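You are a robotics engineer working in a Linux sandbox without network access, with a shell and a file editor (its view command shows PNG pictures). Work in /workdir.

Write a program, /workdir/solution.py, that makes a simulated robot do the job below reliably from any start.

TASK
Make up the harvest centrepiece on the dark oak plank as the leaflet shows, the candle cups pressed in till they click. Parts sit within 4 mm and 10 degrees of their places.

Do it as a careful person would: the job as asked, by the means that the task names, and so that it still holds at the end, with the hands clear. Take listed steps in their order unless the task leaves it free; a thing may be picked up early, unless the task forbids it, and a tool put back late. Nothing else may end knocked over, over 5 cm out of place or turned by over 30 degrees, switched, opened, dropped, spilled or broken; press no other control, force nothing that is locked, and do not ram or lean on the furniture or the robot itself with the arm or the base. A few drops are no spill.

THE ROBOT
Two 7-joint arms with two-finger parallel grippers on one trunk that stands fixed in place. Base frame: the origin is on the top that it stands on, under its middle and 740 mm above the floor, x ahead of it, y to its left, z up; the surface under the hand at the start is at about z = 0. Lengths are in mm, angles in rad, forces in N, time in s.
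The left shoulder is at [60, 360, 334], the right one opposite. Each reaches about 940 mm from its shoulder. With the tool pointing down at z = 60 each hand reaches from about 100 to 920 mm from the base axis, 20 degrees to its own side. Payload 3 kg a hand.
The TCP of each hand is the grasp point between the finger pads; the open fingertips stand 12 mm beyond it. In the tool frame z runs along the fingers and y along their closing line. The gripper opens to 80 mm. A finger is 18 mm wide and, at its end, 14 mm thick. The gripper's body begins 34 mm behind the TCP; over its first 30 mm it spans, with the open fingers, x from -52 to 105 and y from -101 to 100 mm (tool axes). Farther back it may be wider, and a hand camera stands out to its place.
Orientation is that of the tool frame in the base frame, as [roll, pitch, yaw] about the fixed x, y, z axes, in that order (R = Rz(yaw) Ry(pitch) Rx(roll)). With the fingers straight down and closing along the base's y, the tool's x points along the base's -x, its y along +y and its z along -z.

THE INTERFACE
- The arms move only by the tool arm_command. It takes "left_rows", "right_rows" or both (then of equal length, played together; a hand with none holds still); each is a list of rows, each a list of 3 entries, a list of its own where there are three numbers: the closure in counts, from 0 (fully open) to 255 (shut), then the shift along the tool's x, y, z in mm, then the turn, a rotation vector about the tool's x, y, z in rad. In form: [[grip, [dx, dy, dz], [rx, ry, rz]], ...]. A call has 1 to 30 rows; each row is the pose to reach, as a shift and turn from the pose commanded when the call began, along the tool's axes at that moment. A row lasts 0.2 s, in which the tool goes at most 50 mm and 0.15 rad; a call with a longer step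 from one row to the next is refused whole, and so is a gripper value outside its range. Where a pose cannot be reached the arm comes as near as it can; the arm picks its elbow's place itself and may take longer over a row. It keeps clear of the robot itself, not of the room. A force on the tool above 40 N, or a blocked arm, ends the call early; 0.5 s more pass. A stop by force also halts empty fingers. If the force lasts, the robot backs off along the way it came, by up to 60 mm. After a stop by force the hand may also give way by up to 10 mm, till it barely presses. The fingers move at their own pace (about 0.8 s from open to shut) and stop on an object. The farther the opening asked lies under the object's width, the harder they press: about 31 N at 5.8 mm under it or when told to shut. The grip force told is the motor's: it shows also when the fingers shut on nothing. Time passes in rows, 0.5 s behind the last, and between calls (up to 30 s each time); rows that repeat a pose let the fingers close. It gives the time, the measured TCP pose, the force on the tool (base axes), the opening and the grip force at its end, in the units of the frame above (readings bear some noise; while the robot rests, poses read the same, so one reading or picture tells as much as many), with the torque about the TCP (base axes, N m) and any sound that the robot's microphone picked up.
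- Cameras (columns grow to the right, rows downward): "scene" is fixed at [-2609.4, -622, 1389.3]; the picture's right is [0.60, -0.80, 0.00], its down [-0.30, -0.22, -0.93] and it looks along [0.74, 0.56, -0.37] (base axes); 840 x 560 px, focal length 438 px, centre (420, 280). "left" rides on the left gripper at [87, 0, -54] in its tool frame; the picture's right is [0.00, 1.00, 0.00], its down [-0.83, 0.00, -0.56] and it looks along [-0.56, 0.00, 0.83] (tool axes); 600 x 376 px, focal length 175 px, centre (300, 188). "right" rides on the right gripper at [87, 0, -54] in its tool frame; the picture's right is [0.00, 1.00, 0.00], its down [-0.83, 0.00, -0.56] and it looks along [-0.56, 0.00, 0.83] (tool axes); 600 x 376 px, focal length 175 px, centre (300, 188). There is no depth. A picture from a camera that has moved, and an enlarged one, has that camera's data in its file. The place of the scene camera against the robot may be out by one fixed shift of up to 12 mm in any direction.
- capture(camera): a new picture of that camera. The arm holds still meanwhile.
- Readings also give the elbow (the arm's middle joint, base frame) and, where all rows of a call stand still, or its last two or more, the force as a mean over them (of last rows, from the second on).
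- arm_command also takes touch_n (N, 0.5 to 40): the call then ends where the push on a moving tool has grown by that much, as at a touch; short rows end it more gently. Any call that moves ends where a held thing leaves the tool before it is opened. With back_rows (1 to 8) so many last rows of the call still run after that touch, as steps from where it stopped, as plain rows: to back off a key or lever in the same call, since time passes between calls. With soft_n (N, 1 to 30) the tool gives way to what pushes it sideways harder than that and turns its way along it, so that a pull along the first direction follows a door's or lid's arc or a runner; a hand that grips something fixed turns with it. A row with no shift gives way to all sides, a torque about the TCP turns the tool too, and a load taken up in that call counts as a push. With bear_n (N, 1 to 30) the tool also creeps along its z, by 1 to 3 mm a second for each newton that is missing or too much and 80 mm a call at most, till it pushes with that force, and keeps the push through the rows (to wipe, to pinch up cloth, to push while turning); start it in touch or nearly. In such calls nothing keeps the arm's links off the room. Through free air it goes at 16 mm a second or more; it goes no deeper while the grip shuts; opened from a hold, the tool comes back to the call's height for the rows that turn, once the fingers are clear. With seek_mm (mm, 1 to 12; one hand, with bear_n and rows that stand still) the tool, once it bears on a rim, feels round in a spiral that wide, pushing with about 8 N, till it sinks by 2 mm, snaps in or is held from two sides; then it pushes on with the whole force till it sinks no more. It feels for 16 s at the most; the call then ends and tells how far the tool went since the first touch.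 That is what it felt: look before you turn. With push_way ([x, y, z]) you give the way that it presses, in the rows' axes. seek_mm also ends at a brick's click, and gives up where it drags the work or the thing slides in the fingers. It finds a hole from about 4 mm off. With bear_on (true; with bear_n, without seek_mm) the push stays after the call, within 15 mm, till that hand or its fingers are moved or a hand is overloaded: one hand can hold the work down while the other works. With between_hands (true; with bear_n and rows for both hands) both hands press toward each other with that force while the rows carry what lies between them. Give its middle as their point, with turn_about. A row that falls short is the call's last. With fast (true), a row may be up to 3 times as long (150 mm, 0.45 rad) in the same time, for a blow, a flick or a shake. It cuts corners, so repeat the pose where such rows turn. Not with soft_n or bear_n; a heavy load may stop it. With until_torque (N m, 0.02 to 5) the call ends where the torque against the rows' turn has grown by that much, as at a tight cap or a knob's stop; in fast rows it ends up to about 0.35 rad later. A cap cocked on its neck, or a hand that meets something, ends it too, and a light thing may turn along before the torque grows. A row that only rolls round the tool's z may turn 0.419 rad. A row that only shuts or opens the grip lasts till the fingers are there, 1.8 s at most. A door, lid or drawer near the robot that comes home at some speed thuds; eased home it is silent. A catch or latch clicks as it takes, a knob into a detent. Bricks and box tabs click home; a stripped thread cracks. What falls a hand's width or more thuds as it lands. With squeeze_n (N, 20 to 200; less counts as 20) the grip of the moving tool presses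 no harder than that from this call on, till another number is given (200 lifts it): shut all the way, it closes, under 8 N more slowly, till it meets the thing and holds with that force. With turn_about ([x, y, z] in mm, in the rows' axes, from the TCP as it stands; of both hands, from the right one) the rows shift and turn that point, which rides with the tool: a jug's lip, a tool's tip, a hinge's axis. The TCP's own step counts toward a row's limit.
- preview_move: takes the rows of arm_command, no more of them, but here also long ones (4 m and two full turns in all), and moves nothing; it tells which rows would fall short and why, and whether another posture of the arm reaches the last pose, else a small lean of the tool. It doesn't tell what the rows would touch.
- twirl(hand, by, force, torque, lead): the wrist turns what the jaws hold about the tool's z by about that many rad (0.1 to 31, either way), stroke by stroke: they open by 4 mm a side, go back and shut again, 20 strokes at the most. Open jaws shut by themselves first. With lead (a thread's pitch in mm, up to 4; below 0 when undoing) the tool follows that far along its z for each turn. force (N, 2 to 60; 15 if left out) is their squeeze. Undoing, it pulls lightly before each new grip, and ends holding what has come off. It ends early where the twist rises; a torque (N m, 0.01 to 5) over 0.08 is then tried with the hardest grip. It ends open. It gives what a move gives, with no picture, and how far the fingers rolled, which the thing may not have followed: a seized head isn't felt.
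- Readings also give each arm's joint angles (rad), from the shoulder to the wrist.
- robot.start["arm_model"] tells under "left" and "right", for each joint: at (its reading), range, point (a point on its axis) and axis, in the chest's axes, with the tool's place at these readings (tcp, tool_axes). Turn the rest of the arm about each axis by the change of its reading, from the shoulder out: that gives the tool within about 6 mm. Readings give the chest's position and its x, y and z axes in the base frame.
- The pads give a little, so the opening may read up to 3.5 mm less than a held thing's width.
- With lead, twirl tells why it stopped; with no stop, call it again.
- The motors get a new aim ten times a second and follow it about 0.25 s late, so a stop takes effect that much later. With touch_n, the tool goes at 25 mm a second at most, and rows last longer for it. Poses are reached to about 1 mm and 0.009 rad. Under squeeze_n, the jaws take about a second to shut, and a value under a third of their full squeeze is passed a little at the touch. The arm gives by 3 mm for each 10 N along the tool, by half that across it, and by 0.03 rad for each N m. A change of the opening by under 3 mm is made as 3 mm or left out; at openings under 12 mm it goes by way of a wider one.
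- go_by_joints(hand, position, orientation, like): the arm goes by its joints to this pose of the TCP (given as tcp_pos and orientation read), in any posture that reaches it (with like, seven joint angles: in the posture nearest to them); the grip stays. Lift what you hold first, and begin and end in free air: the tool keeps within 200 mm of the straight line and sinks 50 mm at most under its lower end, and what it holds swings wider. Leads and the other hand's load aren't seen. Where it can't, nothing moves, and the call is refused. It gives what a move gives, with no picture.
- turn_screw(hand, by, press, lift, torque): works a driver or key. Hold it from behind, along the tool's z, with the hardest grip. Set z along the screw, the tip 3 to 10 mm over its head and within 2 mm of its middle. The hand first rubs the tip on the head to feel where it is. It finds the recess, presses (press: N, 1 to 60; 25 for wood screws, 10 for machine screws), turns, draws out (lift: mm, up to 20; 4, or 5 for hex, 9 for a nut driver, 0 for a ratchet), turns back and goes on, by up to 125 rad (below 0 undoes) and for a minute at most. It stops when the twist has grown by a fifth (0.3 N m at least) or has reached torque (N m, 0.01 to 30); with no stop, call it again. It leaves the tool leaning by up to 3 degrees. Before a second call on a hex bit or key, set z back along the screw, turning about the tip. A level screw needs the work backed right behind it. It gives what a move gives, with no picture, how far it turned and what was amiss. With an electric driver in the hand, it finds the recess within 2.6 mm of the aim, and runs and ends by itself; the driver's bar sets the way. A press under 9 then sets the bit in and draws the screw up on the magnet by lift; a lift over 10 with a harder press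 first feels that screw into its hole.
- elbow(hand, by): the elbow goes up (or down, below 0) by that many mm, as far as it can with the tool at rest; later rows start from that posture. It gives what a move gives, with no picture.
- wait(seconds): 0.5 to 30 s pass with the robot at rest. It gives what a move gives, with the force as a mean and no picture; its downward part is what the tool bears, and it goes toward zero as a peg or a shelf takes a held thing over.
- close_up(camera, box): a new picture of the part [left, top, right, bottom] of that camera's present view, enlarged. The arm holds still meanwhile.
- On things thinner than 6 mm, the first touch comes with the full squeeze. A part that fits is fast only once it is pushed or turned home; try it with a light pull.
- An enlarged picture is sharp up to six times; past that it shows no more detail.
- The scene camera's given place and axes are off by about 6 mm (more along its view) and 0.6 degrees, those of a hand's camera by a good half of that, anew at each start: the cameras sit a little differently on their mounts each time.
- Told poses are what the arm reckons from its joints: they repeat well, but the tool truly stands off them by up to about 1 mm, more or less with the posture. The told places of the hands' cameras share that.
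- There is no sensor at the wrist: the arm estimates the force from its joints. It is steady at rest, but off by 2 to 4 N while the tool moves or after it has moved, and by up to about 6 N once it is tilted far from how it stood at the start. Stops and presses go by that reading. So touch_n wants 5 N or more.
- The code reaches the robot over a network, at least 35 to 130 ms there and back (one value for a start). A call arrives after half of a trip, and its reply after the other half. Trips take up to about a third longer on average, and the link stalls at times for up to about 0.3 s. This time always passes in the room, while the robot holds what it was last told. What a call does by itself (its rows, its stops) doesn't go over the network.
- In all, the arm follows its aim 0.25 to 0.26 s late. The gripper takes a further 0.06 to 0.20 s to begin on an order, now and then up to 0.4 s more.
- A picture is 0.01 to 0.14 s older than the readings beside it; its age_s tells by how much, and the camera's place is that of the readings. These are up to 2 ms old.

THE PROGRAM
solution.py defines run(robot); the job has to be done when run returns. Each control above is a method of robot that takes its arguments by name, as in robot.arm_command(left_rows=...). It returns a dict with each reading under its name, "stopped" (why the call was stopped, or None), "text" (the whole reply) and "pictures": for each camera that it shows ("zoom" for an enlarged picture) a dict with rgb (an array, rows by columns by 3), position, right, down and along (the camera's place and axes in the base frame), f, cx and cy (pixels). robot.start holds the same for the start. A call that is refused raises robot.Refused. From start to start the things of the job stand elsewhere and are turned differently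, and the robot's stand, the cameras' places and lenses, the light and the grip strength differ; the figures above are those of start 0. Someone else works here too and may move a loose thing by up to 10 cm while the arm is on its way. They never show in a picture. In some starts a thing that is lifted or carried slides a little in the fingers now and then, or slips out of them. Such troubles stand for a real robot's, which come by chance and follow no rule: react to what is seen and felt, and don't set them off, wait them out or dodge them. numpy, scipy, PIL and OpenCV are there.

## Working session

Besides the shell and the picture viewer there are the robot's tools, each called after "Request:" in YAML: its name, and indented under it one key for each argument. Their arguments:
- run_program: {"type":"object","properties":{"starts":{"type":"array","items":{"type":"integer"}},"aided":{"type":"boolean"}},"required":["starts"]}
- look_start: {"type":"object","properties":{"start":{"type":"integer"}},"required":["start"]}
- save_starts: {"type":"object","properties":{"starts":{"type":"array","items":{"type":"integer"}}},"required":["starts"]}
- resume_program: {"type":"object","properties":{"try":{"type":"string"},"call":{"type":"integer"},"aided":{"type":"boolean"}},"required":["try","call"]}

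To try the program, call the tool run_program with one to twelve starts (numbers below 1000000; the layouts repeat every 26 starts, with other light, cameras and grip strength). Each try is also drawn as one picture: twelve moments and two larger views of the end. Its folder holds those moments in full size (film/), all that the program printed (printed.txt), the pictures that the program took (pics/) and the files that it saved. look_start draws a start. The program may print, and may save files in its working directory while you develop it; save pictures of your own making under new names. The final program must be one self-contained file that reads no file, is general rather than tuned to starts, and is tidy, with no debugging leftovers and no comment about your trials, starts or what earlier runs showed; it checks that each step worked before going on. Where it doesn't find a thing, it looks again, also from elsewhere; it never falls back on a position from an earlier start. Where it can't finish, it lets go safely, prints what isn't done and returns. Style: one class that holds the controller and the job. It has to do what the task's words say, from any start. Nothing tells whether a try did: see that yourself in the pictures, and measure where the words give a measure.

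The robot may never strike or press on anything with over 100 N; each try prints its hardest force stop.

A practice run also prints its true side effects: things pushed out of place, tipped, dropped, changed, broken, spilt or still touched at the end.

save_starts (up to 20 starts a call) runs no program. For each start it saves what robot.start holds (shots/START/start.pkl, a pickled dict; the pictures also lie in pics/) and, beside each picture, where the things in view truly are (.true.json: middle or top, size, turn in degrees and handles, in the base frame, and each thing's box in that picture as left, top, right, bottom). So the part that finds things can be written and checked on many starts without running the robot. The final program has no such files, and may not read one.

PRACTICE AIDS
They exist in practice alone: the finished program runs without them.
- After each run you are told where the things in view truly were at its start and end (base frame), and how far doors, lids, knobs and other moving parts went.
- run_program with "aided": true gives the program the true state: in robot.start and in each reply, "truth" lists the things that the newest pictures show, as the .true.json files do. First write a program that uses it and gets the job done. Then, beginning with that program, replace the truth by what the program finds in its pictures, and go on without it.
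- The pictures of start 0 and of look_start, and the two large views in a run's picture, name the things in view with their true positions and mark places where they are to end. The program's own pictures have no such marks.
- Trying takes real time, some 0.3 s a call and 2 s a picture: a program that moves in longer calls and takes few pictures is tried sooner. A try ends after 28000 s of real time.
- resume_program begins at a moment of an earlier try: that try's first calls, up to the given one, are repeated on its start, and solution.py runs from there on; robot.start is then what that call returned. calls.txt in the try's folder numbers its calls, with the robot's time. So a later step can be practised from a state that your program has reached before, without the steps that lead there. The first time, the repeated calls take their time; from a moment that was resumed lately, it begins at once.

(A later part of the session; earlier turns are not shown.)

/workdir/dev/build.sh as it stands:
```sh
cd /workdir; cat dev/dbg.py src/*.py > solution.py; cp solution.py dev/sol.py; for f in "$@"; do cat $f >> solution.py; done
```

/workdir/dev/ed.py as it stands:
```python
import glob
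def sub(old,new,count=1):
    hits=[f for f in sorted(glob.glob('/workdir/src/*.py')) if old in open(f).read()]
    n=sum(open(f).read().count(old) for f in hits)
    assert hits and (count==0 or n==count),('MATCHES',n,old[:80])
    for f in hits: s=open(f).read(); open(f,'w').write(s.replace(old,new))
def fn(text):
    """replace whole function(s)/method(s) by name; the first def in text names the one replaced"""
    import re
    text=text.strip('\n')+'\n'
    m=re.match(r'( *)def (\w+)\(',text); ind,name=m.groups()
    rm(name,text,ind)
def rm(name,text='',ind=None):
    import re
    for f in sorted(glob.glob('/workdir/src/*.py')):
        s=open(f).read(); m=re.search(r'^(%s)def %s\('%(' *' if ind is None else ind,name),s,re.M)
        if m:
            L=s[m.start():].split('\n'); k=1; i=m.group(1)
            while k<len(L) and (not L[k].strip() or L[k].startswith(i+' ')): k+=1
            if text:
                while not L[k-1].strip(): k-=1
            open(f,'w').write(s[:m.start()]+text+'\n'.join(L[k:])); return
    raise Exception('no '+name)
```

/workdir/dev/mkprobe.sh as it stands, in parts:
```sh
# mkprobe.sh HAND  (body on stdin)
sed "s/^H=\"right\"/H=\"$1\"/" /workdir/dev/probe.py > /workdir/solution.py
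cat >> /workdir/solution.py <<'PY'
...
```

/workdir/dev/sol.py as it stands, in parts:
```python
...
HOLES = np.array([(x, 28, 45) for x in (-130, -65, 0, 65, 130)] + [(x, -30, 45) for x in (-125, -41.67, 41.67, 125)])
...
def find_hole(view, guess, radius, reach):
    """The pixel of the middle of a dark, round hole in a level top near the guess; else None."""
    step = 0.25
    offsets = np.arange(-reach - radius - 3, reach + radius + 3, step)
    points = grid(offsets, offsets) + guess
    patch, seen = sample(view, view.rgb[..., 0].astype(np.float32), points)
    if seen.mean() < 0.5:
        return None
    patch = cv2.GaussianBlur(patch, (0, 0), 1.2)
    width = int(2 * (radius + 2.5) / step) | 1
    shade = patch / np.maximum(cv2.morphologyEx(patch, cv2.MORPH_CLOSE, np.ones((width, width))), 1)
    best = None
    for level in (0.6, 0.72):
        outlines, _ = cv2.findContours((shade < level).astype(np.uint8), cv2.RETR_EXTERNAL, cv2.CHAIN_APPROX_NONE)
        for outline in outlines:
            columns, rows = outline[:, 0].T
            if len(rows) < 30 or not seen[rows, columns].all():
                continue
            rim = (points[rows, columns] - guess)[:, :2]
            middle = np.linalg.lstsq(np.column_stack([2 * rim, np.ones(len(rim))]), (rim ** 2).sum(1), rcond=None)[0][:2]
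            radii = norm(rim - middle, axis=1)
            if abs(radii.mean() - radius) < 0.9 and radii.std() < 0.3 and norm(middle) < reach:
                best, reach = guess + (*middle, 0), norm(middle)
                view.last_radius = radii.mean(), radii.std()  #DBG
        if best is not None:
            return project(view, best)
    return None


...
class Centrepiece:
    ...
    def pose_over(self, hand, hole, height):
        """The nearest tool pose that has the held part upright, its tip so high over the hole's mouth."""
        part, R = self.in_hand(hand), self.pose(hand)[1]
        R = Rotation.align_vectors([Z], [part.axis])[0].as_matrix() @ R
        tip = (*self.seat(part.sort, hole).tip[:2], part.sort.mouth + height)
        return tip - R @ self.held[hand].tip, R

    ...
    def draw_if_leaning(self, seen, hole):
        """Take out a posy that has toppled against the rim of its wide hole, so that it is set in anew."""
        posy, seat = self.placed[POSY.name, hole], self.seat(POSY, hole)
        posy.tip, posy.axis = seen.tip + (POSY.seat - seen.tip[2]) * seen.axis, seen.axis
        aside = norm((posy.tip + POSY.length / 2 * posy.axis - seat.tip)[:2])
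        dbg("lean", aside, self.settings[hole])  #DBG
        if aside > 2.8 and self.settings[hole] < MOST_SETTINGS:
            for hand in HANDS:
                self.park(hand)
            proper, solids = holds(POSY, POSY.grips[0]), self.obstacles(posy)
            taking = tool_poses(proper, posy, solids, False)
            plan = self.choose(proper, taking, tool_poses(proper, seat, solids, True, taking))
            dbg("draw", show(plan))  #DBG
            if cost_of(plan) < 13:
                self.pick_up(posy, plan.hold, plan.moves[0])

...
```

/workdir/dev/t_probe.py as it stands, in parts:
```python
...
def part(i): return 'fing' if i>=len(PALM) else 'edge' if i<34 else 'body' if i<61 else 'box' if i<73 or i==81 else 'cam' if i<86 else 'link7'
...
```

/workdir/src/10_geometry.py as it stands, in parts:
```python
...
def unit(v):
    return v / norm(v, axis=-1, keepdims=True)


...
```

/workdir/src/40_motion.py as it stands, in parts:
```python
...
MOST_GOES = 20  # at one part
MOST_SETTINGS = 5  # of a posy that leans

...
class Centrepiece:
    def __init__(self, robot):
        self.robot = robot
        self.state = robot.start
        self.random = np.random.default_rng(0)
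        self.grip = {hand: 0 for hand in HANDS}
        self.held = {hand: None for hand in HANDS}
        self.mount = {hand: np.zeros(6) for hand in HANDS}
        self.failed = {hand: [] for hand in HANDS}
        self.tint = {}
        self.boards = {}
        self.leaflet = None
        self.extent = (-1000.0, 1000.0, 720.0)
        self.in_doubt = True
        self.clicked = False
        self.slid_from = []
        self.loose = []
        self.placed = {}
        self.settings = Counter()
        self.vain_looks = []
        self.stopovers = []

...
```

```bash
cd /workdir && cat > /tmp/e.py <<'EOF'
import sys; sys.path.insert(0,'/workdir/dev')
from ed import *
sub('''            middle = np.linalg.lstsq(np.column_stack([2 * rim, np.ones(len(rim))]), (rim ** 2).sum(1), rcond=None)[0][:2]
''','''            middle = np.linalg.lstsq(np.insert(2 * rim, 2, 1, 1), (rim ** 2).sum(1), rcond=None)[0][:2]
''')
sub('''        self.settings = Counter()
''','''        self.settings = Counter()
        self.trim = np.zeros((len(HOLES), 3))
''')
sub('''Rotation.align_vectors([Z], [part.axis])[0].as_matrix() @ R''','''Rotation.align_vectors([Z + self.trim[hole]], [part.axis])[0].as_matrix() @ R''')
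sub('''so that it is set in anew."""
''','''so that it is set in anew.

        If that recurs, it is set in with a slight lean the other way."""
''')
sub('''self.settings[hole] < MOST_SETTINGS:
''','''self.settings[hole] < MOST_SETTINGS:
            if self.settings[hole] > 1:
                self.trim[hole] -= 0.016 * unit(posy.axis * (1, 1, 0))
''')
sub("MOST_SETTINGS = 5","MOST_SETTINGS = 6")
EOF
python3 /tmp/e.py && sh dev/build.sh && sed -n 150,400p src/10_geometry.py; cat src/25_camera.py
```

```text
    q7 = np.linspace(LIMITS[6, 0] + 0.1, LIMITS[6, 1] - 0.1, count) * mirror(hand)[6]
    R6 = R[..., None, :, :] @ rot(2, -q7)
    reach = p[..., None, :] - R6 @ WRIST - shoulder(hand)
    a, b = norm(UPPER_ARM), norm(FOREARM)
    found = []
    with np.errstate(invalid="ignore", divide="ignore"):
        q4 = (np.radians(degrees_between(UPPER_ARM, FOREARM))
              + np.arccos(((reach ** 2).sum(-1) - a * a - b * b) / (2 * a * b)))
        v = rot(1, -q4) @ UPPER_ARM + FOREARM
        w = np.einsum("...ji,...j->...i", R6, reach)
        twist = np.arcsin(-w[..., 1] / v[..., 0])
        for q5 in (twist, np.pi - twist):
            q6 = np.arctan2(np.cos(q5) * v[..., 0], v[..., 2]) - np.arctan2(w[..., 0], w[..., 2])
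            S = R6 @ rot(1, -q6) @ rot(2, -q5) @ rot(1, -q4)
            for k in (1, -1):
                q1, q3 = np.arctan2(k * S[..., 1, 2], k * S[..., 0, 2]), np.arctan2(k * S[..., 2, 1], -k * S[..., 2, 0])
                found.append(np.stack([q1, k * np.arccos(S[..., 2, 2]), q3, q4, q5, q6, q7 + 0 * q6], -1))
        middle = LIMITS.mean(1)
        q = (np.concatenate(found, -2) * mirror(hand) - middle + np.pi) % (2 * np.pi) - np.pi + middle
        return np.where(joint_room(q).min(-1, keepdims=True) > 0.06, q, np.nan)


def postures(hand, p, R):
    q = solutions(hand, p, R, 90)
    return q[~np.isnan(q[:, 0])]


def joint_room(q):
    return np.minimum(q - LIMITS[:, 0], LIMITS[:, 1] - q)


def follow(hand, q, shift):
    """The postures into which a straight shift of the tool leads, and by how much each misses."""
    start, R = joint_frames(hand, q)[-1]
    steps = int(norm(shift) / 30) + 1
    for k in range(1, steps + 3):
        frames = joint_frames(hand, q)
        p, now = frames[-1]
        axes = [F[..., 1 if i % 2 else 2] * mirror(hand)[i] for i, (_, F) in enumerate(frames)]
        J = np.stack([np.concatenate([np.cross(a, p - o) / 300, a], -1) for a, (o, _) in zip(axes, frames)], -1)
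        miss = start + shift * min(1, k / steps) - p
        error = np.concatenate([miss / 300, np.cross(now, R, axis=-2).sum(-1) / 2], -1)
        Jt = np.swapaxes(J, -1, -2)
        q = q + (Jt @ np.linalg.solve(J @ Jt + 1e-3 * np.eye(6), error[..., None]))[..., 0]
    return q, norm(miss, axis=-1)


def strain(q):
    return 6 * (np.maximum(0.45 - joint_room(q), 0) ** 2).sum(-1)


def awkwardness(q):
    """Low for postures with the elbow high, the arm unwound and the joints far from their ends."""
    elbow = UPPER_ARM[2] * np.cos(q[..., 1]) - UPPER_ARM[0] * np.sin(q[..., 1]) * np.cos(q[..., 2])
    wound = np.abs(q[..., 0:6:2])
    return (strain(q) + (norm(UPPER_ARM) - elbow) / 250 + wound ** 2 @ (0.12, 0.24, 0.12)
            + 3 * (np.maximum(wound - (1.7, 1.2, 1.9), 0) ** 2).sum(-1)
            + 4 * np.maximum(1.0 - q[..., 3], 0) + 10 * np.maximum(-0.8 - q[..., 1], 0)
            + 4 * np.maximum(-q[..., 1], 0) * np.maximum(wound[..., 1] - 1, 0))


def least_awkwardness(hand, p, R):
    """For many tool poses, the awkwardness of the easiest posture; infinite where none is found."""
    return np.nan_to_num(awkwardness(solutions(hand, p, R, 24)), nan=np.inf).min(-1)


def finger_balls(opening):
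    balls = [(x, y, z, 3) for x in (-6, 0, 6) for y in (3, 11) for z in (9, 3, -3)]
    balls += [(x, y, z, 4) for x in (-6.5, 6.5) for z, outer in ((-10, 14), (-17, 18), (-24, 22), (-31, 22))
              for y in (6, outer)]
    one = np.array(balls, float) + (0, opening / 2, 0, 0)
    return np.vstack([one, one * (1, -1, 1, 1)])


def palm_balls():
    """The gripper's body, the box on its back, the camera on its stalk and the last link."""
    balls = [(x, y, -42, 8) for x in (-9, 9) for y in np.linspace(-93, 93, 17)]
    balls += [(0, y, z, r) for z, r in ((-62, 22), (-84, 25), (-106, 24)) for y in np.linspace(-82, 82, 9)]
    balls += [(-46, y, z, 6) for y in (-10, 0, 10) for z in (-50, -60, -70, -80)]
    balls += [(x, y, z, 6) for x, z in ((80, -62), (90, -55), (100, -72), (90, -79)) for y in (-10, 10)]
    balls += [(-32, 0, -58, 15), (90, 0, -67, 16), (70, 0, -78, 9), (55, 0, -84, 9), (40, 0, -90, 9),
              (0, 0, -95, 34), (0, 0, -135, 50), (0, 62, -132, 30), (0, -62, -132, 30)]
    return np.array(balls, float)


PALM = palm_balls()


def link_balls(hand, q):
    frames = joint_frames(hand, q)
    return np.concatenate([carried(balls * (1, -SIDE[hand], 1, 1), p, R)
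                           for balls, (p, R) in zip(LINK_BALLS, frames)], -2)


# ---------------------------------------------------------------- pictures and colours

CAMERA_AT = np.array([87.0, 0, -54])
CAMERA_AXES = rot(1, -0.598) @ rot(2, np.pi / 2)
PICTURE = np.array([600.0, 376.0])
CLEAR_VIEW = (108, 0, 492, 240)

# Each colour as margins that must all be positive, in the logs of red/green (a), green/blue (b)
# and green (v), all taken against those of the bench top.
COLOURS = {
    "bench": lambda a, b, v: (0.05 - abs(a), 0.055 - abs(b - 0.01)),
    "wood": lambda a, b, v: (a - 0.06, 0.3 - a, 0.32 - b, b + 0.1, a - b + 0.07),
    "oak": lambda a, b, v: (a - 0.06, 0.22 - a, b + 0.1, a - b - 0.075),
    "paper": lambda a, b, v: (-0.05 - b, b + 0.25, 0.02 - a, a + 0.15),
    "pick": lambda a, b, v: (a - 0.04, 0.29 - a, b - 0.06, 0.38 - b, b - 1.1 * a + 0.015, 1.5 * a - b + 0.05,
                             (v + 0.65 + 2.5 * b) / 20),
    "stalk": lambda a, b, v: (np.maximum(a + b - 0.2, (-1 - v) / 10), 0.5 - b, a + 0.08, (-0.3 - v) / 10),
    "brass": lambda a, b, v: ((b - 0.3) / 4,
                              np.maximum(np.minimum(a - 0.03 - 0.13 * b, 0.18 + 0.13 * b - 0.1 * v - a), 0.004)),
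    "orange": lambda a, b, v: ((b - 0.33) / 4, a - 0.18, np.maximum(a - 0.25 - 0.08 * b, 0.004)),
    "striped": lambda a, b, v: (b - 0.07, b - a - 0.04, np.maximum(0.06 + 0.12 * b - a, -0.002), a + 0.08),
    "white": lambda a, b, v: (-0.035 - b, b + 0.22, 0.01 - a, a + 0.12, (v + 0.5) / 10),
    "green": lambda a, b, v: (0.5 * b - 0.06 - a, a + 0.33, 0.25 - b, (-0.2 - v - 3 * np.maximum(b, 0)) / 10),
    "red": lambda a, b, v: ((a - 0.38) / 4, (0.25 - abs(b)) / 3),
    "cream": lambda a, b, v: (0.06 - abs(a - 0.005), 0.075 - abs(b)),
    "tube": lambda a, b, v: ((-0.22 - a) / 3, b + 0.03),
    "heather": lambda a, b, v: (np.maximum(np.minimum(a - 0.1, -0.15 - b), np.minimum(-0.07 - a, 0.012)) / 2,),
}


def camera_on(p, R):
    return SimpleNamespace(p=p + R @ CAMERA_AT, R=R @ CAMERA_AXES, f=174.7, centre=PICTURE / 2)


def remount(view, error):
    """Correct a picture's told camera pose by the error of that camera's mount."""
    p, R = view.told
    view.p, view.R = p + R @ error[:3], R @ turn(error[3:])
    return view


def project(view, points):
    local = (points - view.p) @ view.R
    return view.centre + view.f * local[..., :2] / np.maximum(local[..., 2:], 1.0)


def pixel_size(view, points):
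    return (points - view.p) @ view.R[:, 2] / view.f


def in_clear_view(camera, point, border=0):
    column, row = project(camera, point)
    return bool(CLEAR_VIEW[0] + border < column < CLEAR_VIEW[2] - border and border < row < CLEAR_VIEW[3] - border)


def sample(view, image, points):
    """What an image of this view shows at a grid of points, and where the view covers them."""
    pixels = project(view, points).astype(np.float32)
    seen = ((pixels >= 0) & (pixels <= np.array(image.shape[1::-1]) - 1)).all(-1)
    seen &= (points - view.p) @ view.R[:, 2] > 5
    return cv2.remap(image, pixels, None, cv2.INTER_LINEAR, borderMode=cv2.BORDER_REPLICATE), seen


def grid(xs, ys, z=0.0):
    x, y = np.meshgrid(xs, ys, indexing="ij")
    return np.stack([x, y, np.full(x.shape, float(z))], -1)


def hues(rgb):
    red, green, blue = cv2.split(np.log(cv2.GaussianBlur(rgb.astype(np.float32), (0, 0), 1) + 6))
    return np.array([red - green, green - blue, green])


def smoothness(view):
    """Positive where the picture is plain in some direction, unlike the bench's grain."""
    down, across = np.gradient(cv2.GaussianBlur(view.hues[2], (0, 0), 0.7))
    rough = np.inf
    for angle in np.linspace(0, np.pi, 24, endpoint=False):
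        c, s = float(np.cos(angle)), float(np.sin(angle))
        line = cv2.line(np.zeros((25, 25), np.float32), (round(12 - 12 * c), round(12 - 12 * s)),
                        (round(12 + 12 * c), round(12 + 12 * s)), 1)
        line /= line.sum()
        slope = c * across + s * down
        rough = np.minimum(rough, cv2.filter2D(np.abs(slope - cv2.filter2D(slope, -1, line)), -1, line))
    grain = np.median(rough[likeness(view, "bench") >= min(0, likeness(view, "bench").max())])
    return np.clip(5 * (0.75 - cv2.GaussianBlur(rough, (0, 0), 1.5) / grain), -1, 1)


def likeness(view, colour):
    """From -1 to 1, how much each pixel has that colour."""
    if colour not in view.likeness:
        view.likeness[colour] = np.clip(np.minimum.reduce(COLOURS[colour](*view.hues)) / 0.015, -1, 1)
    return view.likeness[colour]


def fill(image, pixels, value=1):
    outline = cv2.convexHull(np.rint(np.clip(pixels, -4000, 4000) * 16).astype(np.int32))
    return cv2.fillConvexPoly(image, outline, value, cv2.LINE_8, 4)


def silhouette(view, hulls=(), balls=()):
    """The pixels covered by convex sets of points and by balls."""
    image = np.zeros(view.rgb.shape[:2], np.uint8)
    ring = rot(2, np.linspace(0, 2 * np.pi, 16, endpoint=False)) @ X
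    discs = [ball[:3] + ball[3] * ring @ frame_along(unit(ball[:3] - view.p)).T for ball in balls]
    for points in [*hulls, *discs]:
        if (pixel_size(view, points) > 0).mean() > 0.6:
            fill(image, project(view, points))
    return image > 0


def over_bench(view):
    """The pixels that look down on the robot's own bench."""
    rows, columns = np.indices(view.rgb.shape[:2])
    rays = np.dstack([columns - view.centre[0], rows - view.centre[1], view.f + 0 * rows]) @ view.R.T
    x, y, _ = np.moveaxis(view.p + rays * view.p[2] / np.maximum(-rays[..., 2:], 1e-3), -1, 0)
    right, left, depth = view.extent
    return (x < depth - 20) & (right + 10 < y) & (y < left - 10)


def evidence(view, colour, known=(), aloft=False):
    """What each pixel says for or against a thing of that colour, other than the known parts.

    What may hide the thing says little, as the boards may unless it is aloft. So do the leaflet, the robot
    and the room beyond the bench, which share some colours with the parts."""
    like = likeness(view, colour)
    if colour == "cream":
        view.plain = smoothness(view) if view.plain is None else view.plain
        like = np.where(silhouette(view, view.boards), like, np.minimum(like, 0.6 * view.plain))
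    if colour in ("white", "heather") or colour == "green" and not aloft:
        if view.foreign is None:
            view.foreign = silhouette(view, view.furniture, view.robot) | ~over_bench(view)
        like = np.where(view.foreign, np.minimum(like, 0.15 * (colour != "heather")), like)
    if known:
        taken = silhouette(view, [part_points(part.sort, part.tip, part.axis) for part in known])
        like = np.where(taken, np.minimum(like, 0.15), like)
    backdrop = likeness(view, "wood" if colour == "cream" else "bench") > 0
    if aloft:
        backdrop |= likeness(view, "wood") > 0
    elif colour == "green":
        backdrop &= view.hues[2] > -1.2
    like = np.where((like < 0) & ~backdrop, 0.4 * like, like)
    return np.where(silhouette(view, view.screens), 0.15 * like, like)
```

Request:
run_program:
  starts: [104,105,106,107,108,109,110,111,114,115,116,122]

```text
start 104: the program ran to its end; ended at 1626 s after 894 calls; force stops 0; side effects: none; picture: runs/078_start104/film.png
truly, at the start (base frame, mm): oak plank middle [310.0, -100.0, 23.0], turned -90.0 degrees; tall candle middle [319.0, 338.0, 83.0], turned -104.0 degrees; short candle middle [283.0, 193.0, 63.0], turned -104.0 degrees; white gourd middle [207.0, -531.0, 30.0], turned 167.0 degrees; orange gourd middle [456.0, -191.0, 28.0], turned 14.0 degrees; green gourd middle [222.0, -129.0, 27.0], turned -79.0 degrees; striped gourd middle [282.0, -611.0, 31.0], turned -96.0 degrees; heather posy middle [460.0, -427.0, 14.0], turned 9.0 degrees; heather posy middle [474.0, -296.0, 14.0], turned -122.0 degrees; candle cup middle [441.0, 292.0, 21.0], turned 160.0 degrees; candle cup middle [455.0, -78.0, 21.0], turned -109.0 degrees; centrepiece leaflet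 middle [643.0, -32.0, 133.0], turned -94.0 degrees; gourd block middle [325.0, -435.0, 17.0], turned -90.0 degrees; candle block middle [267.0, 274.0, 17.0], turned -104.0 degrees
truly, at the end (base frame, mm): oak plank middle [310.0, -100.0, 23.0], turned -90.0 degrees; short candle middle [338.0, -229.0, 107.0], turned 59.0 degrees; tall candle middle [339.0, -100.0, 127.0], turned 22.0 degrees; short candle middle [338.0, 31.0, 106.0], turned 75.0 degrees; white gourd middle [280.0, 26.0, 53.0], turned -37.0 degrees; orange gourd middle [280.0, -58.0, 51.0], turned -14.0 degrees; green gourd middle [279.0, -143.0, 58.0], turned -98.0 degrees; striped gourd middle [280.0, -225.0, 54.0], turned 174.0 degrees; heather posy middle [338.0, -165.0, 81.0], turned -69.0 degrees; heather posy middle [339.0, -35.0, 81.0], turned -15.0 degrees; candle cup middle [338.0, -230.0, 51.0], turned -42.0 degrees; candle cup middle [338.0, -100.0, 51.0], turned -106.0 degrees; candle cup middle [338.0, 30.0, 50.0], turned 113.0 degrees

start 105: the program ran to its end; ended at 1780 s after 988 calls; force stops 0; side effects: none; picture: runs/078_start105/film.png
truly, at the start (base frame, mm): oak plank middle [292.0, -54.0, 23.0], turned -147.0 degrees; short candle middle [360.0, 230.0, 63.0], turned -90.0 degrees; tall candle middle [360.0, 305.0, 83.0], turned -90.0 degrees; short candle middle [360.0, 155.0, 63.0], turned -90.0 degrees; white gourd middle [438.0, -447.0, 30.0], turned -67.0 degrees; orange gourd middle [213.0, -279.0, 28.0], turned 93.0 degrees; green gourd middle [302.0, -571.0, 29.0], turned -169.0 degrees; striped gourd middle [429.0, -250.0, 31.0], turned -22.0 degrees; heather posy middle [204.0, -454.0, 14.0], turned -20.0 degrees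; heather posy middle [552.0, -407.0, 14.0], turned -52.0 degrees; centrepiece leaflet middle [630.0, -54.0, 133.0], turned -90.0 degrees; gourd block middle [325.0, -435.0, 17.0], turned -90.0 degrees
truly, at the end (base frame, mm): oak plank middle [292.0, -54.0, 23.0], turned -147.0 degrees; short candle middle [199.0, -150.0, 106.0], turned 137.0 degrees; tall candle middle [307.0, -78.0, 127.0], turned 77.0 degrees; short candle middle [416.0, -7.0, 107.0], turned 6.0 degrees; white gourd middle [380.0, 40.0, 53.0], turned 9.0 degrees; orange gourd middle [310.0, -7.0, 51.0], turned -143.0 degrees; green gourd middle [241.0, -52.0, 58.0], turned -138.0 degrees; striped gourd middle [171.0, -97.0, 54.0], turned 26.0 degrees; heather posy middle [253.0, -113.0, 81.0], turned 7.0 degrees; heather posy middle [361.0, -42.0, 81.0], turned 139.0 degrees; candle cup middle [198.0, -149.0, 50.0], turned 53.0 degrees; candle cup middle [416.0, -7.0, 51.0], turned 121.0 degrees; candle cup middle [307.0, -78.0, 51.0], turned 115.0 degrees
Looking again: the candle cup is not in the fingers.

start 106: the program ran to its end; ended at 1781 s after 934 calls; force stops 0; side effects: none; picture: runs/078_start106/film.png
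truly, at the start (base frame, mm): oak plank middle [296.0, 224.0, 23.0], turned -90.0 degrees; short candle middle [385.0, 578.0, 63.0], turned -78.0 degrees; tall candle middle [370.0, 652.0, 83.0], turned -78.0 degrees; short candle middle [400.0, 505.0, 63.0], turned -78.0 degrees; white gourd middle [200.0, -251.0, 30.0], turned 84.0 degrees; orange gourd middle [186.0, 215.0, 28.0], turned -61.0 degrees; green gourd middle [182.0, -67.0, 29.0], turned 6.0 degrees; heather posy middle [104.0, -63.0, 14.0], turned 2.0 degrees; heather posy middle [438.0, 23.0, 14.0], turned 54.0 degrees; candle cup middle [243.0, 679.0, 21.0], turned -38.0 degrees; candle cup middle [232.0, 577.0, 21.0], turned -169.0 degrees; candle cup middle [471.0, 468.0, 21.0], turned -127.0 degrees; centrepiece leaflet middle [631.0, 153.0, 133.0], turned -89.0 degrees; candle block middle [351.0, 571.0, 17.0], turned -78.0 degrees; gourd block middle [325.0, -135.0, 17.0], turned -90.0 degrees
truly, at the end (base frame, mm): oak plank middle [328.0, 224.0, 23.0], turned -95.0 degrees; short candle middle [346.0, 92.0, 107.0], turned -168.0 degrees; tall candle middle [357.0, 221.0, 127.0], turned -83.0 degrees; short candle middle [368.0, 351.0, 106.0], turned -25.0 degrees; white gourd middle [309.0, 351.0, 53.0], turned 161.0 degrees; orange gourd middle [302.0, 269.0, 51.0], turned -138.0 degrees; green gourd middle [295.0, 185.0, 58.0], turned -3.0 degrees; striped gourd middle [287.0, 102.0, 54.0], turned 129.0 degrees; heather posy middle [351.0, 157.0, 81.0], turned 56.0 degrees; heather posy middle [361.0, 284.0, 81.0], turned -78.0 degrees; candle cup middle [345.0, 92.0, 51.0], turned 103.0 degrees; candle cup middle [356.0, 222.0, 51.0], turned 116.0 degrees; candle cup middle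 [367.0, 351.0, 50.0], turned -129.0 degrees; corner post middle [430.0, -704.0, 42.0], turned 0.0 degrees; price slate middle [305.0, -625.0, 39.0], turned -90.0 degrees

start 107: the program ran to its end; ended at 1805 s after 946 calls; force stops 0; side effects: none; picture: runs/078_start107/film.png
truly, at the start (base frame, mm): oak plank middle [324.0, -87.0, 23.0], turned -89.0 degrees; short candle middle [400.0, 271.0, 63.0], turned -84.0 degrees; tall candle middle [392.0, 346.0, 83.0], turned -84.0 degrees; short candle middle [408.0, 197.0, 63.0], turned -84.0 degrees; white gourd middle [373.0, -335.0, 24.0], turned -154.0 degrees; orange gourd middle [428.0, -143.0, 28.0], turned 174.0 degrees; green gourd middle [361.0, -481.0, 23.0], turned 149.0 degrees; striped gourd middle [89.0, -482.0, 26.0], turned 82.0 degrees; heather posy middle [178.0, -128.0, 14.0], turned -171.0 degrees; heather posy middle [205.0, -625.0, 14.0], turned 97.0 degrees; candle cup middle [207.0, 306.0, 21.0], turned 116.0 degrees; candle cup middle [447.0, 100.0, 21.0], turned -78.0 degrees; candle cup middle [211.0, 63.0, 21.0], turned -86.0 degrees; centrepiece leaflet middle [621.0, -126.0, 133.0], turned -82.0 degrees; gourd block middle [248.0, -478.0, 17.0], turned -115.0 degrees
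truly, at the end (base frame, mm): oak plank middle [324.0, -87.0, 23.0], turned -89.0 degrees; short candle middle [354.0, -217.0, 106.0], turned 169.0 degrees; tall candle middle [352.0, -86.0, 126.0], turned 54.0 degrees; short candle middle [350.0, 43.0, 107.0], turned 20.0 degrees; white gourd middle [293.0, 37.0, 53.0], turned 15.0 degrees; orange gourd middle [294.0, -46.0, 51.0], turned 7.0 degrees; green gourd middle [295.0, -129.0, 58.0], turned -175.0 degrees; striped gourd middle [296.0, -212.0, 54.0], turned 111.0 degrees; heather posy middle [352.0, -21.0, 81.0], turned 175.0 degrees; heather posy middle [352.0, -152.0, 81.0], turned 55.0 degrees; candle cup middle [354.0, -217.0, 50.0], turned -169.0 degrees; candle cup middle [350.0, 43.0, 51.0], turned -101.0 degrees; candle cup middle [352.0, -87.0, 50.0], turned 61.0 degrees

start 108: the program ran to its end; ended at 1502 s after 812 calls; force stops 0; side effects: none; picture: runs/078_start108/film.png
truly, at the start (base frame, mm): oak plank middle [309.0, 193.0, 23.0], turned -134.0 degrees; short candle middle [329.0, 493.0, 63.0], turned -92.0 degrees; tall candle middle [332.0, 568.0, 83.0], turned -92.0 degrees; short candle middle [327.0, 418.0, 63.0], turned -92.0 degrees; white gourd middle [462.0, -198.0, 30.0], turned -33.0 degrees; orange gourd middle [376.0, -42.0, 17.0], turned 177.0 degrees; candle cup middle [456.0, 450.0, 21.0], turned -43.0 degrees; candle cup middle [321.0, 649.0, 21.0], turned -144.0 degrees; candle cup middle [451.0, 558.0, 21.0], turned -38.0 degrees; centrepiece leaflet middle [632.0, 197.0, 133.0], turned -91.0 degrees; candle block middle [294.0, 494.0, 17.0], turned -92.0 degrees
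truly, at the end (base frame, mm): oak plank middle [309.0, 193.0, 23.0], turned -134.0 degrees; short candle middle [239.0, 80.0, 106.0], turned 168.0 degrees; tall candle middle [330.0, 173.0, 126.0], turned -139.0 degrees; short candle middle [420.0, 267.0, 107.0], turned -20.0 degrees; white gourd middle [375.0, 304.0, 53.0], turned 39.0 degrees; orange gourd middle [317.0, 244.0, 51.0], turned 74.0 degrees; green gourd middle [259.0, 184.0, 58.0], turned 58.0 degrees; striped gourd middle [200.0, 124.0, 54.0], turned -137.0 degrees; heather posy middle [374.0, 220.0, 81.0], turned -139.0 degrees; heather posy middle [285.0, 127.0, 81.0], turned -90.0 degrees; candle cup middle [420.0, 266.0, 51.0], turned -20.0 degrees; candle cup middle [238.0, 80.0, 50.0], turned 88.0 degrees; candle cup middle [329.0, 173.0, 50.0], turned -42.0 degrees

start 109: the program ran to its end; ended at 2700 s after 1418 calls; force stops 8, the hardest at 50 N; side effects: none; picture: runs/078_start109/film.png
truly, at the start (base frame, mm): oak plank middle [291.0, 160.0, 23.0], turned -148.0 degrees; short candle middle [242.0, 536.0, 63.0], turned -72.0 degrees; tall candle middle [219.0, 607.0, 83.0], turned -72.0 degrees; short candle middle [266.0, 465.0, 63.0], turned -72.0 degrees; white gourd middle [521.0, -275.0, 30.0], turned 129.0 degrees; orange gourd middle [461.0, -79.0, 28.0], turned -104.0 degrees; green gourd middle [158.0, 12.0, 29.0], turned -40.0 degrees; striped gourd middle [185.0, -186.0, 31.0], turned 17.0 degrees; heather posy middle [271.0, -355.0, 14.0], turned -106.0 degrees; heather posy middle [544.0, -183.0, 14.0], turned 49.0 degrees; candle cup middle [430.0, 401.0, 21.0], turned 49.0 degrees; candle cup middle [188.0, 651.0, 17.0],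 turned 25.0 degrees; candle cup middle [105.0, 627.0, 21.0], turned 54.0 degrees; candle block middle [209.0, 525.0, 17.0], turned -72.0 degrees; centrepiece leaflet middle [611.0, 293.0, 133.0], turned -94.0 degrees; gourd block middle [325.0, -135.0, 17.0], turned -90.0 degrees
truly, at the end (base frame, mm): oak plank middle [291.0, 160.0, 23.0], turned -148.0 degrees; short candle middle [195.0, 66.0, 107.0], turned 124.0 degrees; tall candle middle [305.0, 138.0, 130.0], turned -110.0 degrees; short candle middle [416.0, 204.0, 107.0], turned -37.0 degrees; white gourd middle [381.0, 252.0, 53.0], turned 29.0 degrees; orange gourd middle [311.0, 208.0, 51.0], turned 150.0 degrees; green gourd middle [239.0, 163.0, 58.0], turned -29.0 degrees; striped gourd middle [169.0, 120.0, 54.0], turned 150.0 degrees; heather posy middle [250.0, 102.0, 81.0], turned 138.0 degrees; heather posy middle [360.0, 171.0, 81.0], turned -135.0 degrees; candle cup middle [416.0, 205.0, 51.0], turned -19.0 degrees; candle cup middle [305.0, 137.0, 54.0], turned 48.0 degrees; candle cup middle [195.0, 67.0, 51.0], turned -97.0 degrees; corner post middle [430.0, -704.0, 42.0], turned 0.0 degrees; price slate middle [305.0, -625.0, 39.0], turned -90.0 degrees
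Not done: the cup in hole 3 is pressed in but has not clicked.
Looking again: the tall candle doesn't sit at its place.
Looking again: the striped gourd is not where it was.

start 110: the program ran to its end; ended at 2109 s after 1116 calls; force stops 0; side effects: none; picture: runs/078_start110/film.png
truly, at the start (base frame, mm): oak plank middle [306.0, 195.0, 23.0], turned -90.0 degrees; short candle middle [342.0, 543.0, 63.0], turned -89.0 degrees; tall candle middle [341.0, 618.0, 83.0], turned -89.0 degrees; short candle middle [344.0, 468.0, 63.0], turned -89.0 degrees; white gourd middle [232.0, -237.0, 18.0], turned -96.0 degrees; orange gourd middle [492.0, -108.0, 23.0], turned 72.0 degrees; green gourd middle [455.0, -65.0, 29.0], turned 117.0 degrees; striped gourd middle [351.0, -288.0, 31.0], turned 22.0 degrees; heather posy middle [457.0, 142.0, 14.0], turned -90.0 degrees; heather posy middle [187.0, -209.0, 14.0], turned -59.0 degrees; candle cup middle [190.0, 264.0, 21.0], turned 130.0 degrees; candle cup middle [452.0, 453.0, 21.0], turned 108.0 degrees; candle block middle [308.0, 543.0, 17.0], turned -89.0 degrees; centrepiece leaflet middle [641.0, 253.0, 133.0], turned -93.0 degrees; gourd block middle [323.0, -107.0, 17.0], turned -94.0 degrees
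truly, at the end (base frame, mm): oak plank middle [306.0, 195.0, 23.0], turned -90.0 degrees; short candle middle [334.0, 66.0, 107.0], turned -180.0 degrees; tall candle middle [335.0, 195.0, 127.0], turned -170.0 degrees; short candle middle [335.0, 326.0, 107.0], turned -33.0 degrees; white gourd middle [276.0, 320.0, 53.0], turned 50.0 degrees; orange gourd middle [276.0, 237.0, 51.0], turned -149.0 degrees; green gourd middle [276.0, 153.0, 58.0], turned -2.0 degrees; striped gourd middle [276.0, 71.0, 54.0], turned -129.0 degrees; heather posy middle [335.0, 259.0, 81.0], turned -48.0 degrees; heather posy middle [335.0, 130.0, 81.0], turned -135.0 degrees; candle cup middle [334.0, 65.0, 51.0], turned -48.0 degrees; candle cup middle [334.0, 325.0, 51.0], turned 41.0 degrees; candle cup middle [334.0, 195.0, 51.0], turned 64.0 degrees; corner post middle [430.0, -704.0, 42.0], turned 0.0 degrees; price slate middle [305.0, -625.0, 39.0], turned -90.0 degrees
Looking again: the white gourd is not where it was.
Looking again: the orange gourd is not in the fingers.

start 111: the program ran to its end; ended at 2092 s after 1032 calls; force stops 0; side effects: none; picture: runs/078_start111/film.png
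truly, at the start (base frame, mm): oak plank middle [260.0, -50.0, 23.0], turned -90.0 degrees; short candle middle [323.0, 283.0, 63.0], turned -80.0 degrees; tall candle middle [310.0, 357.0, 83.0], turned -80.0 degrees; short candle middle [336.0, 209.0, 63.0], turned -80.0 degrees; white gourd middle [420.0, -453.0, 30.0], turned -95.0 degrees; orange gourd middle [147.0, -496.0, 28.0], turned -9.0 degrees; green gourd middle [264.0, -255.0, 20.0], turned 7.0 degrees; striped gourd middle [454.0, -298.0, 26.0], turned -160.0 degrees; heather posy middle [448.0, -57.0, 20.0], turned -76.0 degrees; heather posy middle [388.0, -166.0, 14.0], turned 48.0 degrees; candle cup middle [372.0, 163.0, 17.0], turned -167.0 degrees; candle cup middle [159.0, 246.0, 21.0], turned 32.0 degrees; centrepiece leaflet middle [597.0, -19.0, 133.0], turned -92.0 degrees; gourd block middle [320.0, -397.0, 17.0], turned -89.0 degrees; candle block middle [289.0, 277.0, 17.0], turned -80.0 degrees
truly, at the end (base frame, mm): oak plank middle [260.0, -50.0, 23.0], turned -90.0 degrees; short candle middle [288.0, -180.0, 107.0], turned -179.0 degrees; tall candle middle [288.0, -51.0, 127.0], turned -26.0 degrees; short candle middle [288.0, 80.0, 106.0], turned -15.0 degrees; white gourd middle [230.0, 76.0, 53.0], turned 109.0 degrees; orange gourd middle [230.0, -8.0, 51.0], turned -105.0 degrees; green gourd middle [230.0, -92.0, 58.0], turned -101.0 degrees; striped gourd middle [230.0, -175.0, 54.0], turned -65.0 degrees; heather posy middle [288.0, -115.0, 81.0], turned -35.0 degrees; heather posy middle [291.0, 14.0, 81.0], turned -24.0 degrees; candle cup middle [288.0, -180.0, 51.0], turned -43.0 degrees; candle cup middle [288.0, 80.0, 50.0], turned 91.0 degrees; candle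 cup middle [288.0, -50.0, 51.0], turned 96.0 degrees

start 114: the program ran to its end; ended at 1755 s after 921 calls; force stops 0; side effects: none; picture: runs/078_start114/film.png
truly, at the start (base frame, mm): oak plank middle [248.0, -129.0, 23.0], turned 19.0 degrees; short candle middle [229.0, 124.0, 63.0], turned -108.0 degrees; tall candle middle [252.0, 195.0, 83.0], turned -108.0 degrees; short candle middle [206.0, 52.0, 63.0], turned -108.0 degrees; white gourd middle [280.0, -628.0, 23.0], turned 55.0 degrees; orange gourd middle [224.0, -365.0, 28.0], turned -83.0 degrees; green gourd middle [640.0, -520.0, 28.0], turned -134.0 degrees; striped gourd middle [434.0, -330.0, 31.0], turned 117.0 degrees; heather posy middle [391.0, -633.0, 14.0], turned 148.0 degrees; heather posy middle [575.0, -406.0, 14.0], turned -57.0 degrees; candle cup middle [320.0, 392.0, 21.0], turned -177.0 degrees; candle cup middle [359.0, 50.0, 21.0], turned 105.0 degrees; candle cup middle [84.0, 74.0, 21.0], turned 89.0 degrees; gourd block middle [325.0, -435.0, 17.0], turned -90.0 degrees; centrepiece leaflet middle [585.0, 14.0, 133.0], turned -78.0 degrees
truly, at the end (base frame, mm): oak plank middle [240.0, -94.0, 23.0], turned 13.0 degrees; short candle middle [362.0, -39.0, 107.0], turned -6.0 degrees; tall candle middle [234.0, -67.0, 126.0], turned -1.0 degrees; short candle middle [107.0, -95.0, 107.0], turned -60.0 degrees; white gourd middle [124.0, -151.0, 53.0], turned -173.0 degrees; orange gourd middle [206.0, -133.0, 51.0], turned -143.0 degrees; green gourd middle [288.0, -115.0, 58.0], turned -110.0 degrees; striped gourd middle [368.0, -96.0, 54.0], turned 51.0 degrees; heather posy middle [297.0, -53.0, 81.0], turned 116.0 degrees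; heather posy middle [169.0, -84.0, 81.0], turned -57.0 degrees; candle cup middle [361.0, -39.0, 51.0], turned -147.0 degrees; candle cup middle [234.0, -67.0, 50.0], turned 180.0 degrees; candle cup middle [107.0, -95.0, 51.0], turned 123.0 degrees

start 115: the program ran to its end; ended at 2163 s after 1130 calls; force stops 0; side effects: none; picture: runs/078_start115/film.png
truly, at the start (base frame, mm): oak plank middle [266.0, 161.0, 23.0], turned -83.0 degrees; short candle middle [403.0, 523.0, 63.0], turned -94.0 degrees; tall candle middle [408.0, 598.0, 83.0], turned -94.0 degrees; short candle middle [398.0, 449.0, 63.0], turned -94.0 degrees; white gourd middle [163.0, -245.0, 23.0], turned 171.0 degrees; orange gourd middle [426.0, 27.0, 28.0], turned 87.0 degrees; green gourd middle [496.0, -361.0, 28.0], turned -174.0 degrees; striped gourd middle [445.0, -66.0, 31.0], turned 40.0 degrees; heather posy middle [480.0, -216.0, 14.0], turned -24.0 degrees; heather posy middle [107.0, -199.0, 14.0], turned 82.0 degrees; candle cup middle [408.0, 243.0, 21.0], turned 13.0 degrees; candle cup middle [454.0, 356.0, 21.0], turned -92.0 degrees; centrepiece leaflet middle [621.0, 148.0, 133.0], turned -90.0 degrees; candle block middle [368.0, 526.0, 17.0], turned -94.0 degrees; gourd block middle [315.0, -178.0, 17.0], turned -88.0 degrees
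truly, at the end (base frame, mm): oak plank middle [305.0, 164.0, 23.0], turned -90.0 degrees; short candle middle [332.0, 33.0, 107.0], turned -60.0 degrees; tall candle middle [333.0, 164.0, 127.0], turned 51.0 degrees; short candle middle [334.0, 293.0, 107.0], turned -28.0 degrees; white gourd middle [276.0, 289.0, 53.0], turned -138.0 degrees; orange gourd middle [275.0, 207.0, 51.0], turned -37.0 degrees; green gourd middle [275.0, 123.0, 58.0], turned -35.0 degrees; striped gourd middle [274.0, 40.0, 54.0], turned 49.0 degrees; heather posy middle [333.0, 229.0, 81.0], turned -58.0 degrees; heather posy middle [333.0, 100.0, 81.0], turned 135.0 degrees; candle cup middle [332.0, 34.0, 51.0], turned -96.0 degrees; candle cup middle [333.0, 294.0, 51.0], turned 70.0 degrees; candle cup middle [333.0, 164.0, 51.0], turned -113.0 degrees
Looking again: the fingers didn't get round the white gourd.

start 116: the program ran to its end; ended at 1785 s after 946 calls; force stops 0; side effects: none; picture: runs/078_start116/film.png
truly, at the start (base frame, mm): oak plank middle [182.0, 165.0, 23.0], turned 3.0 degrees; short candle middle [327.0, 427.0, 63.0], turned -89.0 degrees; tall candle middle [325.0, 502.0, 83.0], turned -89.0 degrees; short candle middle [328.0, 352.0, 63.0], turned -89.0 degrees; white gourd middle [332.0, -392.0, 30.0], turned -53.0 degrees; orange gourd middle [155.0, -157.0, 28.0], turned -77.0 degrees; green gourd middle [255.0, -67.0, 20.0], turned -156.0 degrees; striped gourd middle [369.0, 26.0, 31.0], turned -72.0 degrees; heather posy middle [178.0, 30.0, 14.0], turned -3.0 degrees; heather posy middle [418.0, -336.0, 14.0], turned 137.0 degrees; candle cup middle [404.0, 355.0, 21.0], turned -140.0 degrees; candle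 cup middle [260.0, 310.0, 39.0], turned -137.0 degrees; candle cup middle [174.0, 572.0, 21.0], turned -167.0 degrees; centrepiece leaflet middle [584.0, 188.0, 133.0], turned -85.0 degrees; candle block middle [292.0, 426.0, 17.0], turned -89.0 degrees
truly, at the end (base frame, mm): oak plank middle [182.0, 187.0, 23.0], turned 0.0 degrees; short candle middle [313.0, 216.0, 107.0], turned -128.0 degrees; tall candle middle [182.0, 215.0, 126.0], turned -160.0 degrees; short candle middle [51.0, 214.0, 107.0], turned -110.0 degrees; white gourd middle [57.0, 157.0, 53.0], turned -47.0 degrees; orange gourd middle [141.0, 157.0, 51.0], turned 167.0 degrees; green gourd middle [224.0, 157.0, 58.0], turned 70.0 degrees; striped gourd middle [308.0, 158.0, 54.0], turned 7.0 degrees; heather posy middle [117.0, 215.0, 81.0], turned 29.0 degrees; heather posy middle [247.0, 216.0, 81.0], turned -87.0 degrees; candle cup middle [312.0, 216.0, 51.0], turned 115.0 degrees; candle cup middle [52.0, 214.0, 51.0], turned 146.0 degrees; candle cup middle [182.0, 215.0, 50.0], turned 92.0 degrees

start 122: the program ran to its end; ended at 1594 s after 863 calls; force stops 0; side effects: none; picture: runs/078_start122/film.png
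truly, at the start (base frame, mm): oak plank middle [321.0, 130.0, 23.0], turned -86.0 degrees; short candle middle [381.0, 476.0, 63.0], turned -87.0 degrees; tall candle middle [377.0, 551.0, 83.0], turned -87.0 degrees; short candle middle [384.0, 401.0, 63.0], turned -87.0 degrees; white gourd middle [367.0, -402.0, 30.0], turned -122.0 degrees; orange gourd middle [229.0, -144.0, 18.0], turned -119.0 degrees; green gourd middle [209.0, -95.0, 22.0], turned -74.0 degrees; striped gourd middle [436.0, -42.0, 31.0], turned -106.0 degrees; heather posy middle [418.0, -111.0, 14.0], turned -112.0 degrees; heather posy middle [84.0, -137.0, 14.0], turned -141.0 degrees; candle cup middle [460.0, 388.0, 21.0], turned -176.0 degrees; candle cup middle [218.0, 358.0, 21.0], turned 106.0 degrees; candle cup middle [444.0, 119.0, 21.0], turned 29.0 degrees; centrepiece leaflet middle [642.0, 94.0, 133.0], turned -94.0 degrees; candle block middle [346.0, 475.0, 17.0], turned -87.0 degrees; gourd block middle [325.0, -235.0, 17.0], turned -90.0 degrees
truly, at the end (base frame, mm): oak plank middle [321.0, 130.0, 23.0], turned -86.0 degrees; short candle middle [358.0, 3.0, 106.0], turned 170.0 degrees; tall candle middle [348.0, 132.0, 127.0], turned -170.0 degrees; short candle middle [340.0, 263.0, 106.0], turned -28.0 degrees; white gourd middle [283.0, 254.0, 53.0], turned 118.0 degrees; orange gourd middle [288.0, 170.0, 51.0], turned 102.0 degrees; green gourd middle [294.0, 86.0, 58.0], turned 23.0 degrees; striped gourd middle [300.0, 3.0, 54.0], turned 162.0 degrees; heather posy middle [341.0, 197.0, 81.0], turned -41.0 degrees; heather posy middle [353.0, 67.0, 81.0], turned -99.0 degrees; candle cup middle [358.0, 3.0, 50.0], turned -156.0 degrees; candle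 cup middle [349.0, 132.0, 51.0], turned 40.0 degrees
```

```bash
cd /workdir; awk '/===== candle cup 2/{f=1} /===== candle cup 4/{f=0} f' runs/078_start109/log.txt | cut -c1-230 | sed 's/the commanded pose is now the measured one//' | tail -75
```

```text
[ 303] ===== candle cup 2 t 202.3 cpu 34.52
[ 313] examine candle cup [188.33 655.79  22.44] [ 2.54 -0.91 -0.23] tilt 49.28 fit 0.79 4
[ 318] direct 0 28 [0] L4/l29,40/a-40/s0/h0.1/o18/w28
[ 323]   check 28 1.67 0.35
[ 329]   shut 27.4 27.0 [ 0.04  0.04 -0.43] [0.37 0.54 0.97]
[ 334] over L2/l40/a-40/s0/h0.1/o12/w28 [ 0.44  0.1   0.42  2.47 -0.26  1.27 -3.3 ]
[ 370]   anchor [(29, [1, 2, 3, 5, 7]), (30, [1, 2, 6, 7])] [-0.08 -0.27] 0.01 [ 0.13 -0.31  0.5  -0.1   0.43 -0.1 ] max 0.26
[ 371] measured candle cup [ 5.54  0.61 -1.49] 12.34 fit 0.61 open 27.4 sep 37 5
[ 378] over L2/l52/a-52/s2/h0.1/o12/w28 [ 0.58  0.26  0.24  2.29 -0.17  1.52 -3.24]
[ 393]   aligned [ 0.81 -0.16 -0.18] [-0.8  0.1 -2.1] True
[ 397]   shift left [ -0.  -0. -18.] stopped in row 12 (left hand): the force on the tool changed by as much as was asked; the commanded pose now lies on the row's line, as far along as the tool got None [ 0.2  0.6 -0.6]
[ 399]   push 12.21 [0.99 0.42 1.26] [0. 0.] False
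[ 401]   push 12.23 [0.51 0.9  5.15] [ 0.  -0.1] False
[ 404]   push 12.04 [-0.38  0.29 11.92] [ 0.5 -0.7] False
[ 406]   push 11.75 [ 1.15 -0.77 14.85] [ 0.4 -0.5] False
[ 409]   push 11.14 [ 0.93 -3.3  17.6 ] [ 0.4 -0.8] False
[ 411]   push 10.74 [ 1.09 -3.43 19.49] [ 0.3 -0.5] False
[ 414]   push 9.73 [ 2.81 -5.5  21.73] [ 1.  -1.5] False
[ 416]   push 8.62 [ 2.49 -7.4  23.25] [ 0.7 -1.3] False
[ 418]   push 8.11 [ 3.34 -8.91 24.81] [ 0.6 -1.1] False
[ 420]   push 6.71 [  4.56 -10.51  25.96] [ 0.9 -1.6] False
[ 423]   push 5.9 [  6.25 -13.16  29.99] [ 1.5 -2.3] False
[ 425]   push 5.37 [  7.23 -15.58  32.14] [ 1.7 -2.8] False
[ 433]   push 7.96 [-0.26 -1.02  1.49] [0. 0.] False
[ 434]   push 7.94 [  6.08 -11.03  15.08] [0.  0.1] False
[ 436]   push 7.84 [ 6.14 -7.35 22.63] [-0.1  0. ] False
[ 438]   push 7.85 [ 3.16 -5.22 27.6 ] [0. 0.] False
[ 440]   push 6.55 [ 1.72 -4.25 30.1 ] [ 0.2 -0.4] False
[ 442]   push 4.26 [ 2.54 -4.18 28.91] [ 0.7 -0.4] False
[ 445]   push 4.27 [ 0.96 -2.78 37.2 ] [ 0.7 -0.4] False
[ 452]   push 6.7 [ 0.11 -0.73  1.79] [0. 0.] False
[ 454]   push 6.69 [ 1.08 -2.83 10.92] [-0.1  0. ] False
[ 456]   push 6.67 [ 0.16 -1.86 15.22] [0. 0.] False
[ 458]   push 6.58 [-1.3  -0.3  23.14] [0.  0.1] False
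[ 459]   push 6.58 [-2.57  0.96 30.91] [0.1 0. ] False
[ 461]   push 6.57 [-1.38  0.87 34.05] [0. 0.] False
[ 468]   push 7.81 [ 1.91 -1.25  4.75] [0. 0.] False
[ 470]   push 7.81 [ 0.03 -2.58  8.34] [0. 0.] False
[ 472]   push 7.7 [ 0.29  0.34 12.73] [-0.1  0. ] False
[ 474]   push 7.7 [-2.32 -0.19 20.4 ] [0. 0.] False
[ 476]   push 7.7 [-1.92  2.98 28.59] [-0.1 -0.1] False
[ 478]   push 7.7 [-4.01  1.62 32.26] [ 0.  -0.1] False
[ 486]   push 9.01 [0.42 0.39 0.88] [0. 0.] False
[ 488]   push 9.01 [-0.95  1.68  8.75] [0. 0.] False
[ 490]   push 9.02 [-1.64  2.31 12.52] [ 0.1 -0.1] False
[ 493]   push 8.9 [-1.01  2.87 19.37] [-0.1  0. ] False
[ 495]   push 8.9 [-1.51  3.52 23.38] [0. 0.] False
[ 498]   push 8.81 [-4.32  2.65 30.84] [ 0.1 -0.1] False
[ 500]   push 8.82 [-5.45  3.9  38.14] [0.1 0. ] False
```

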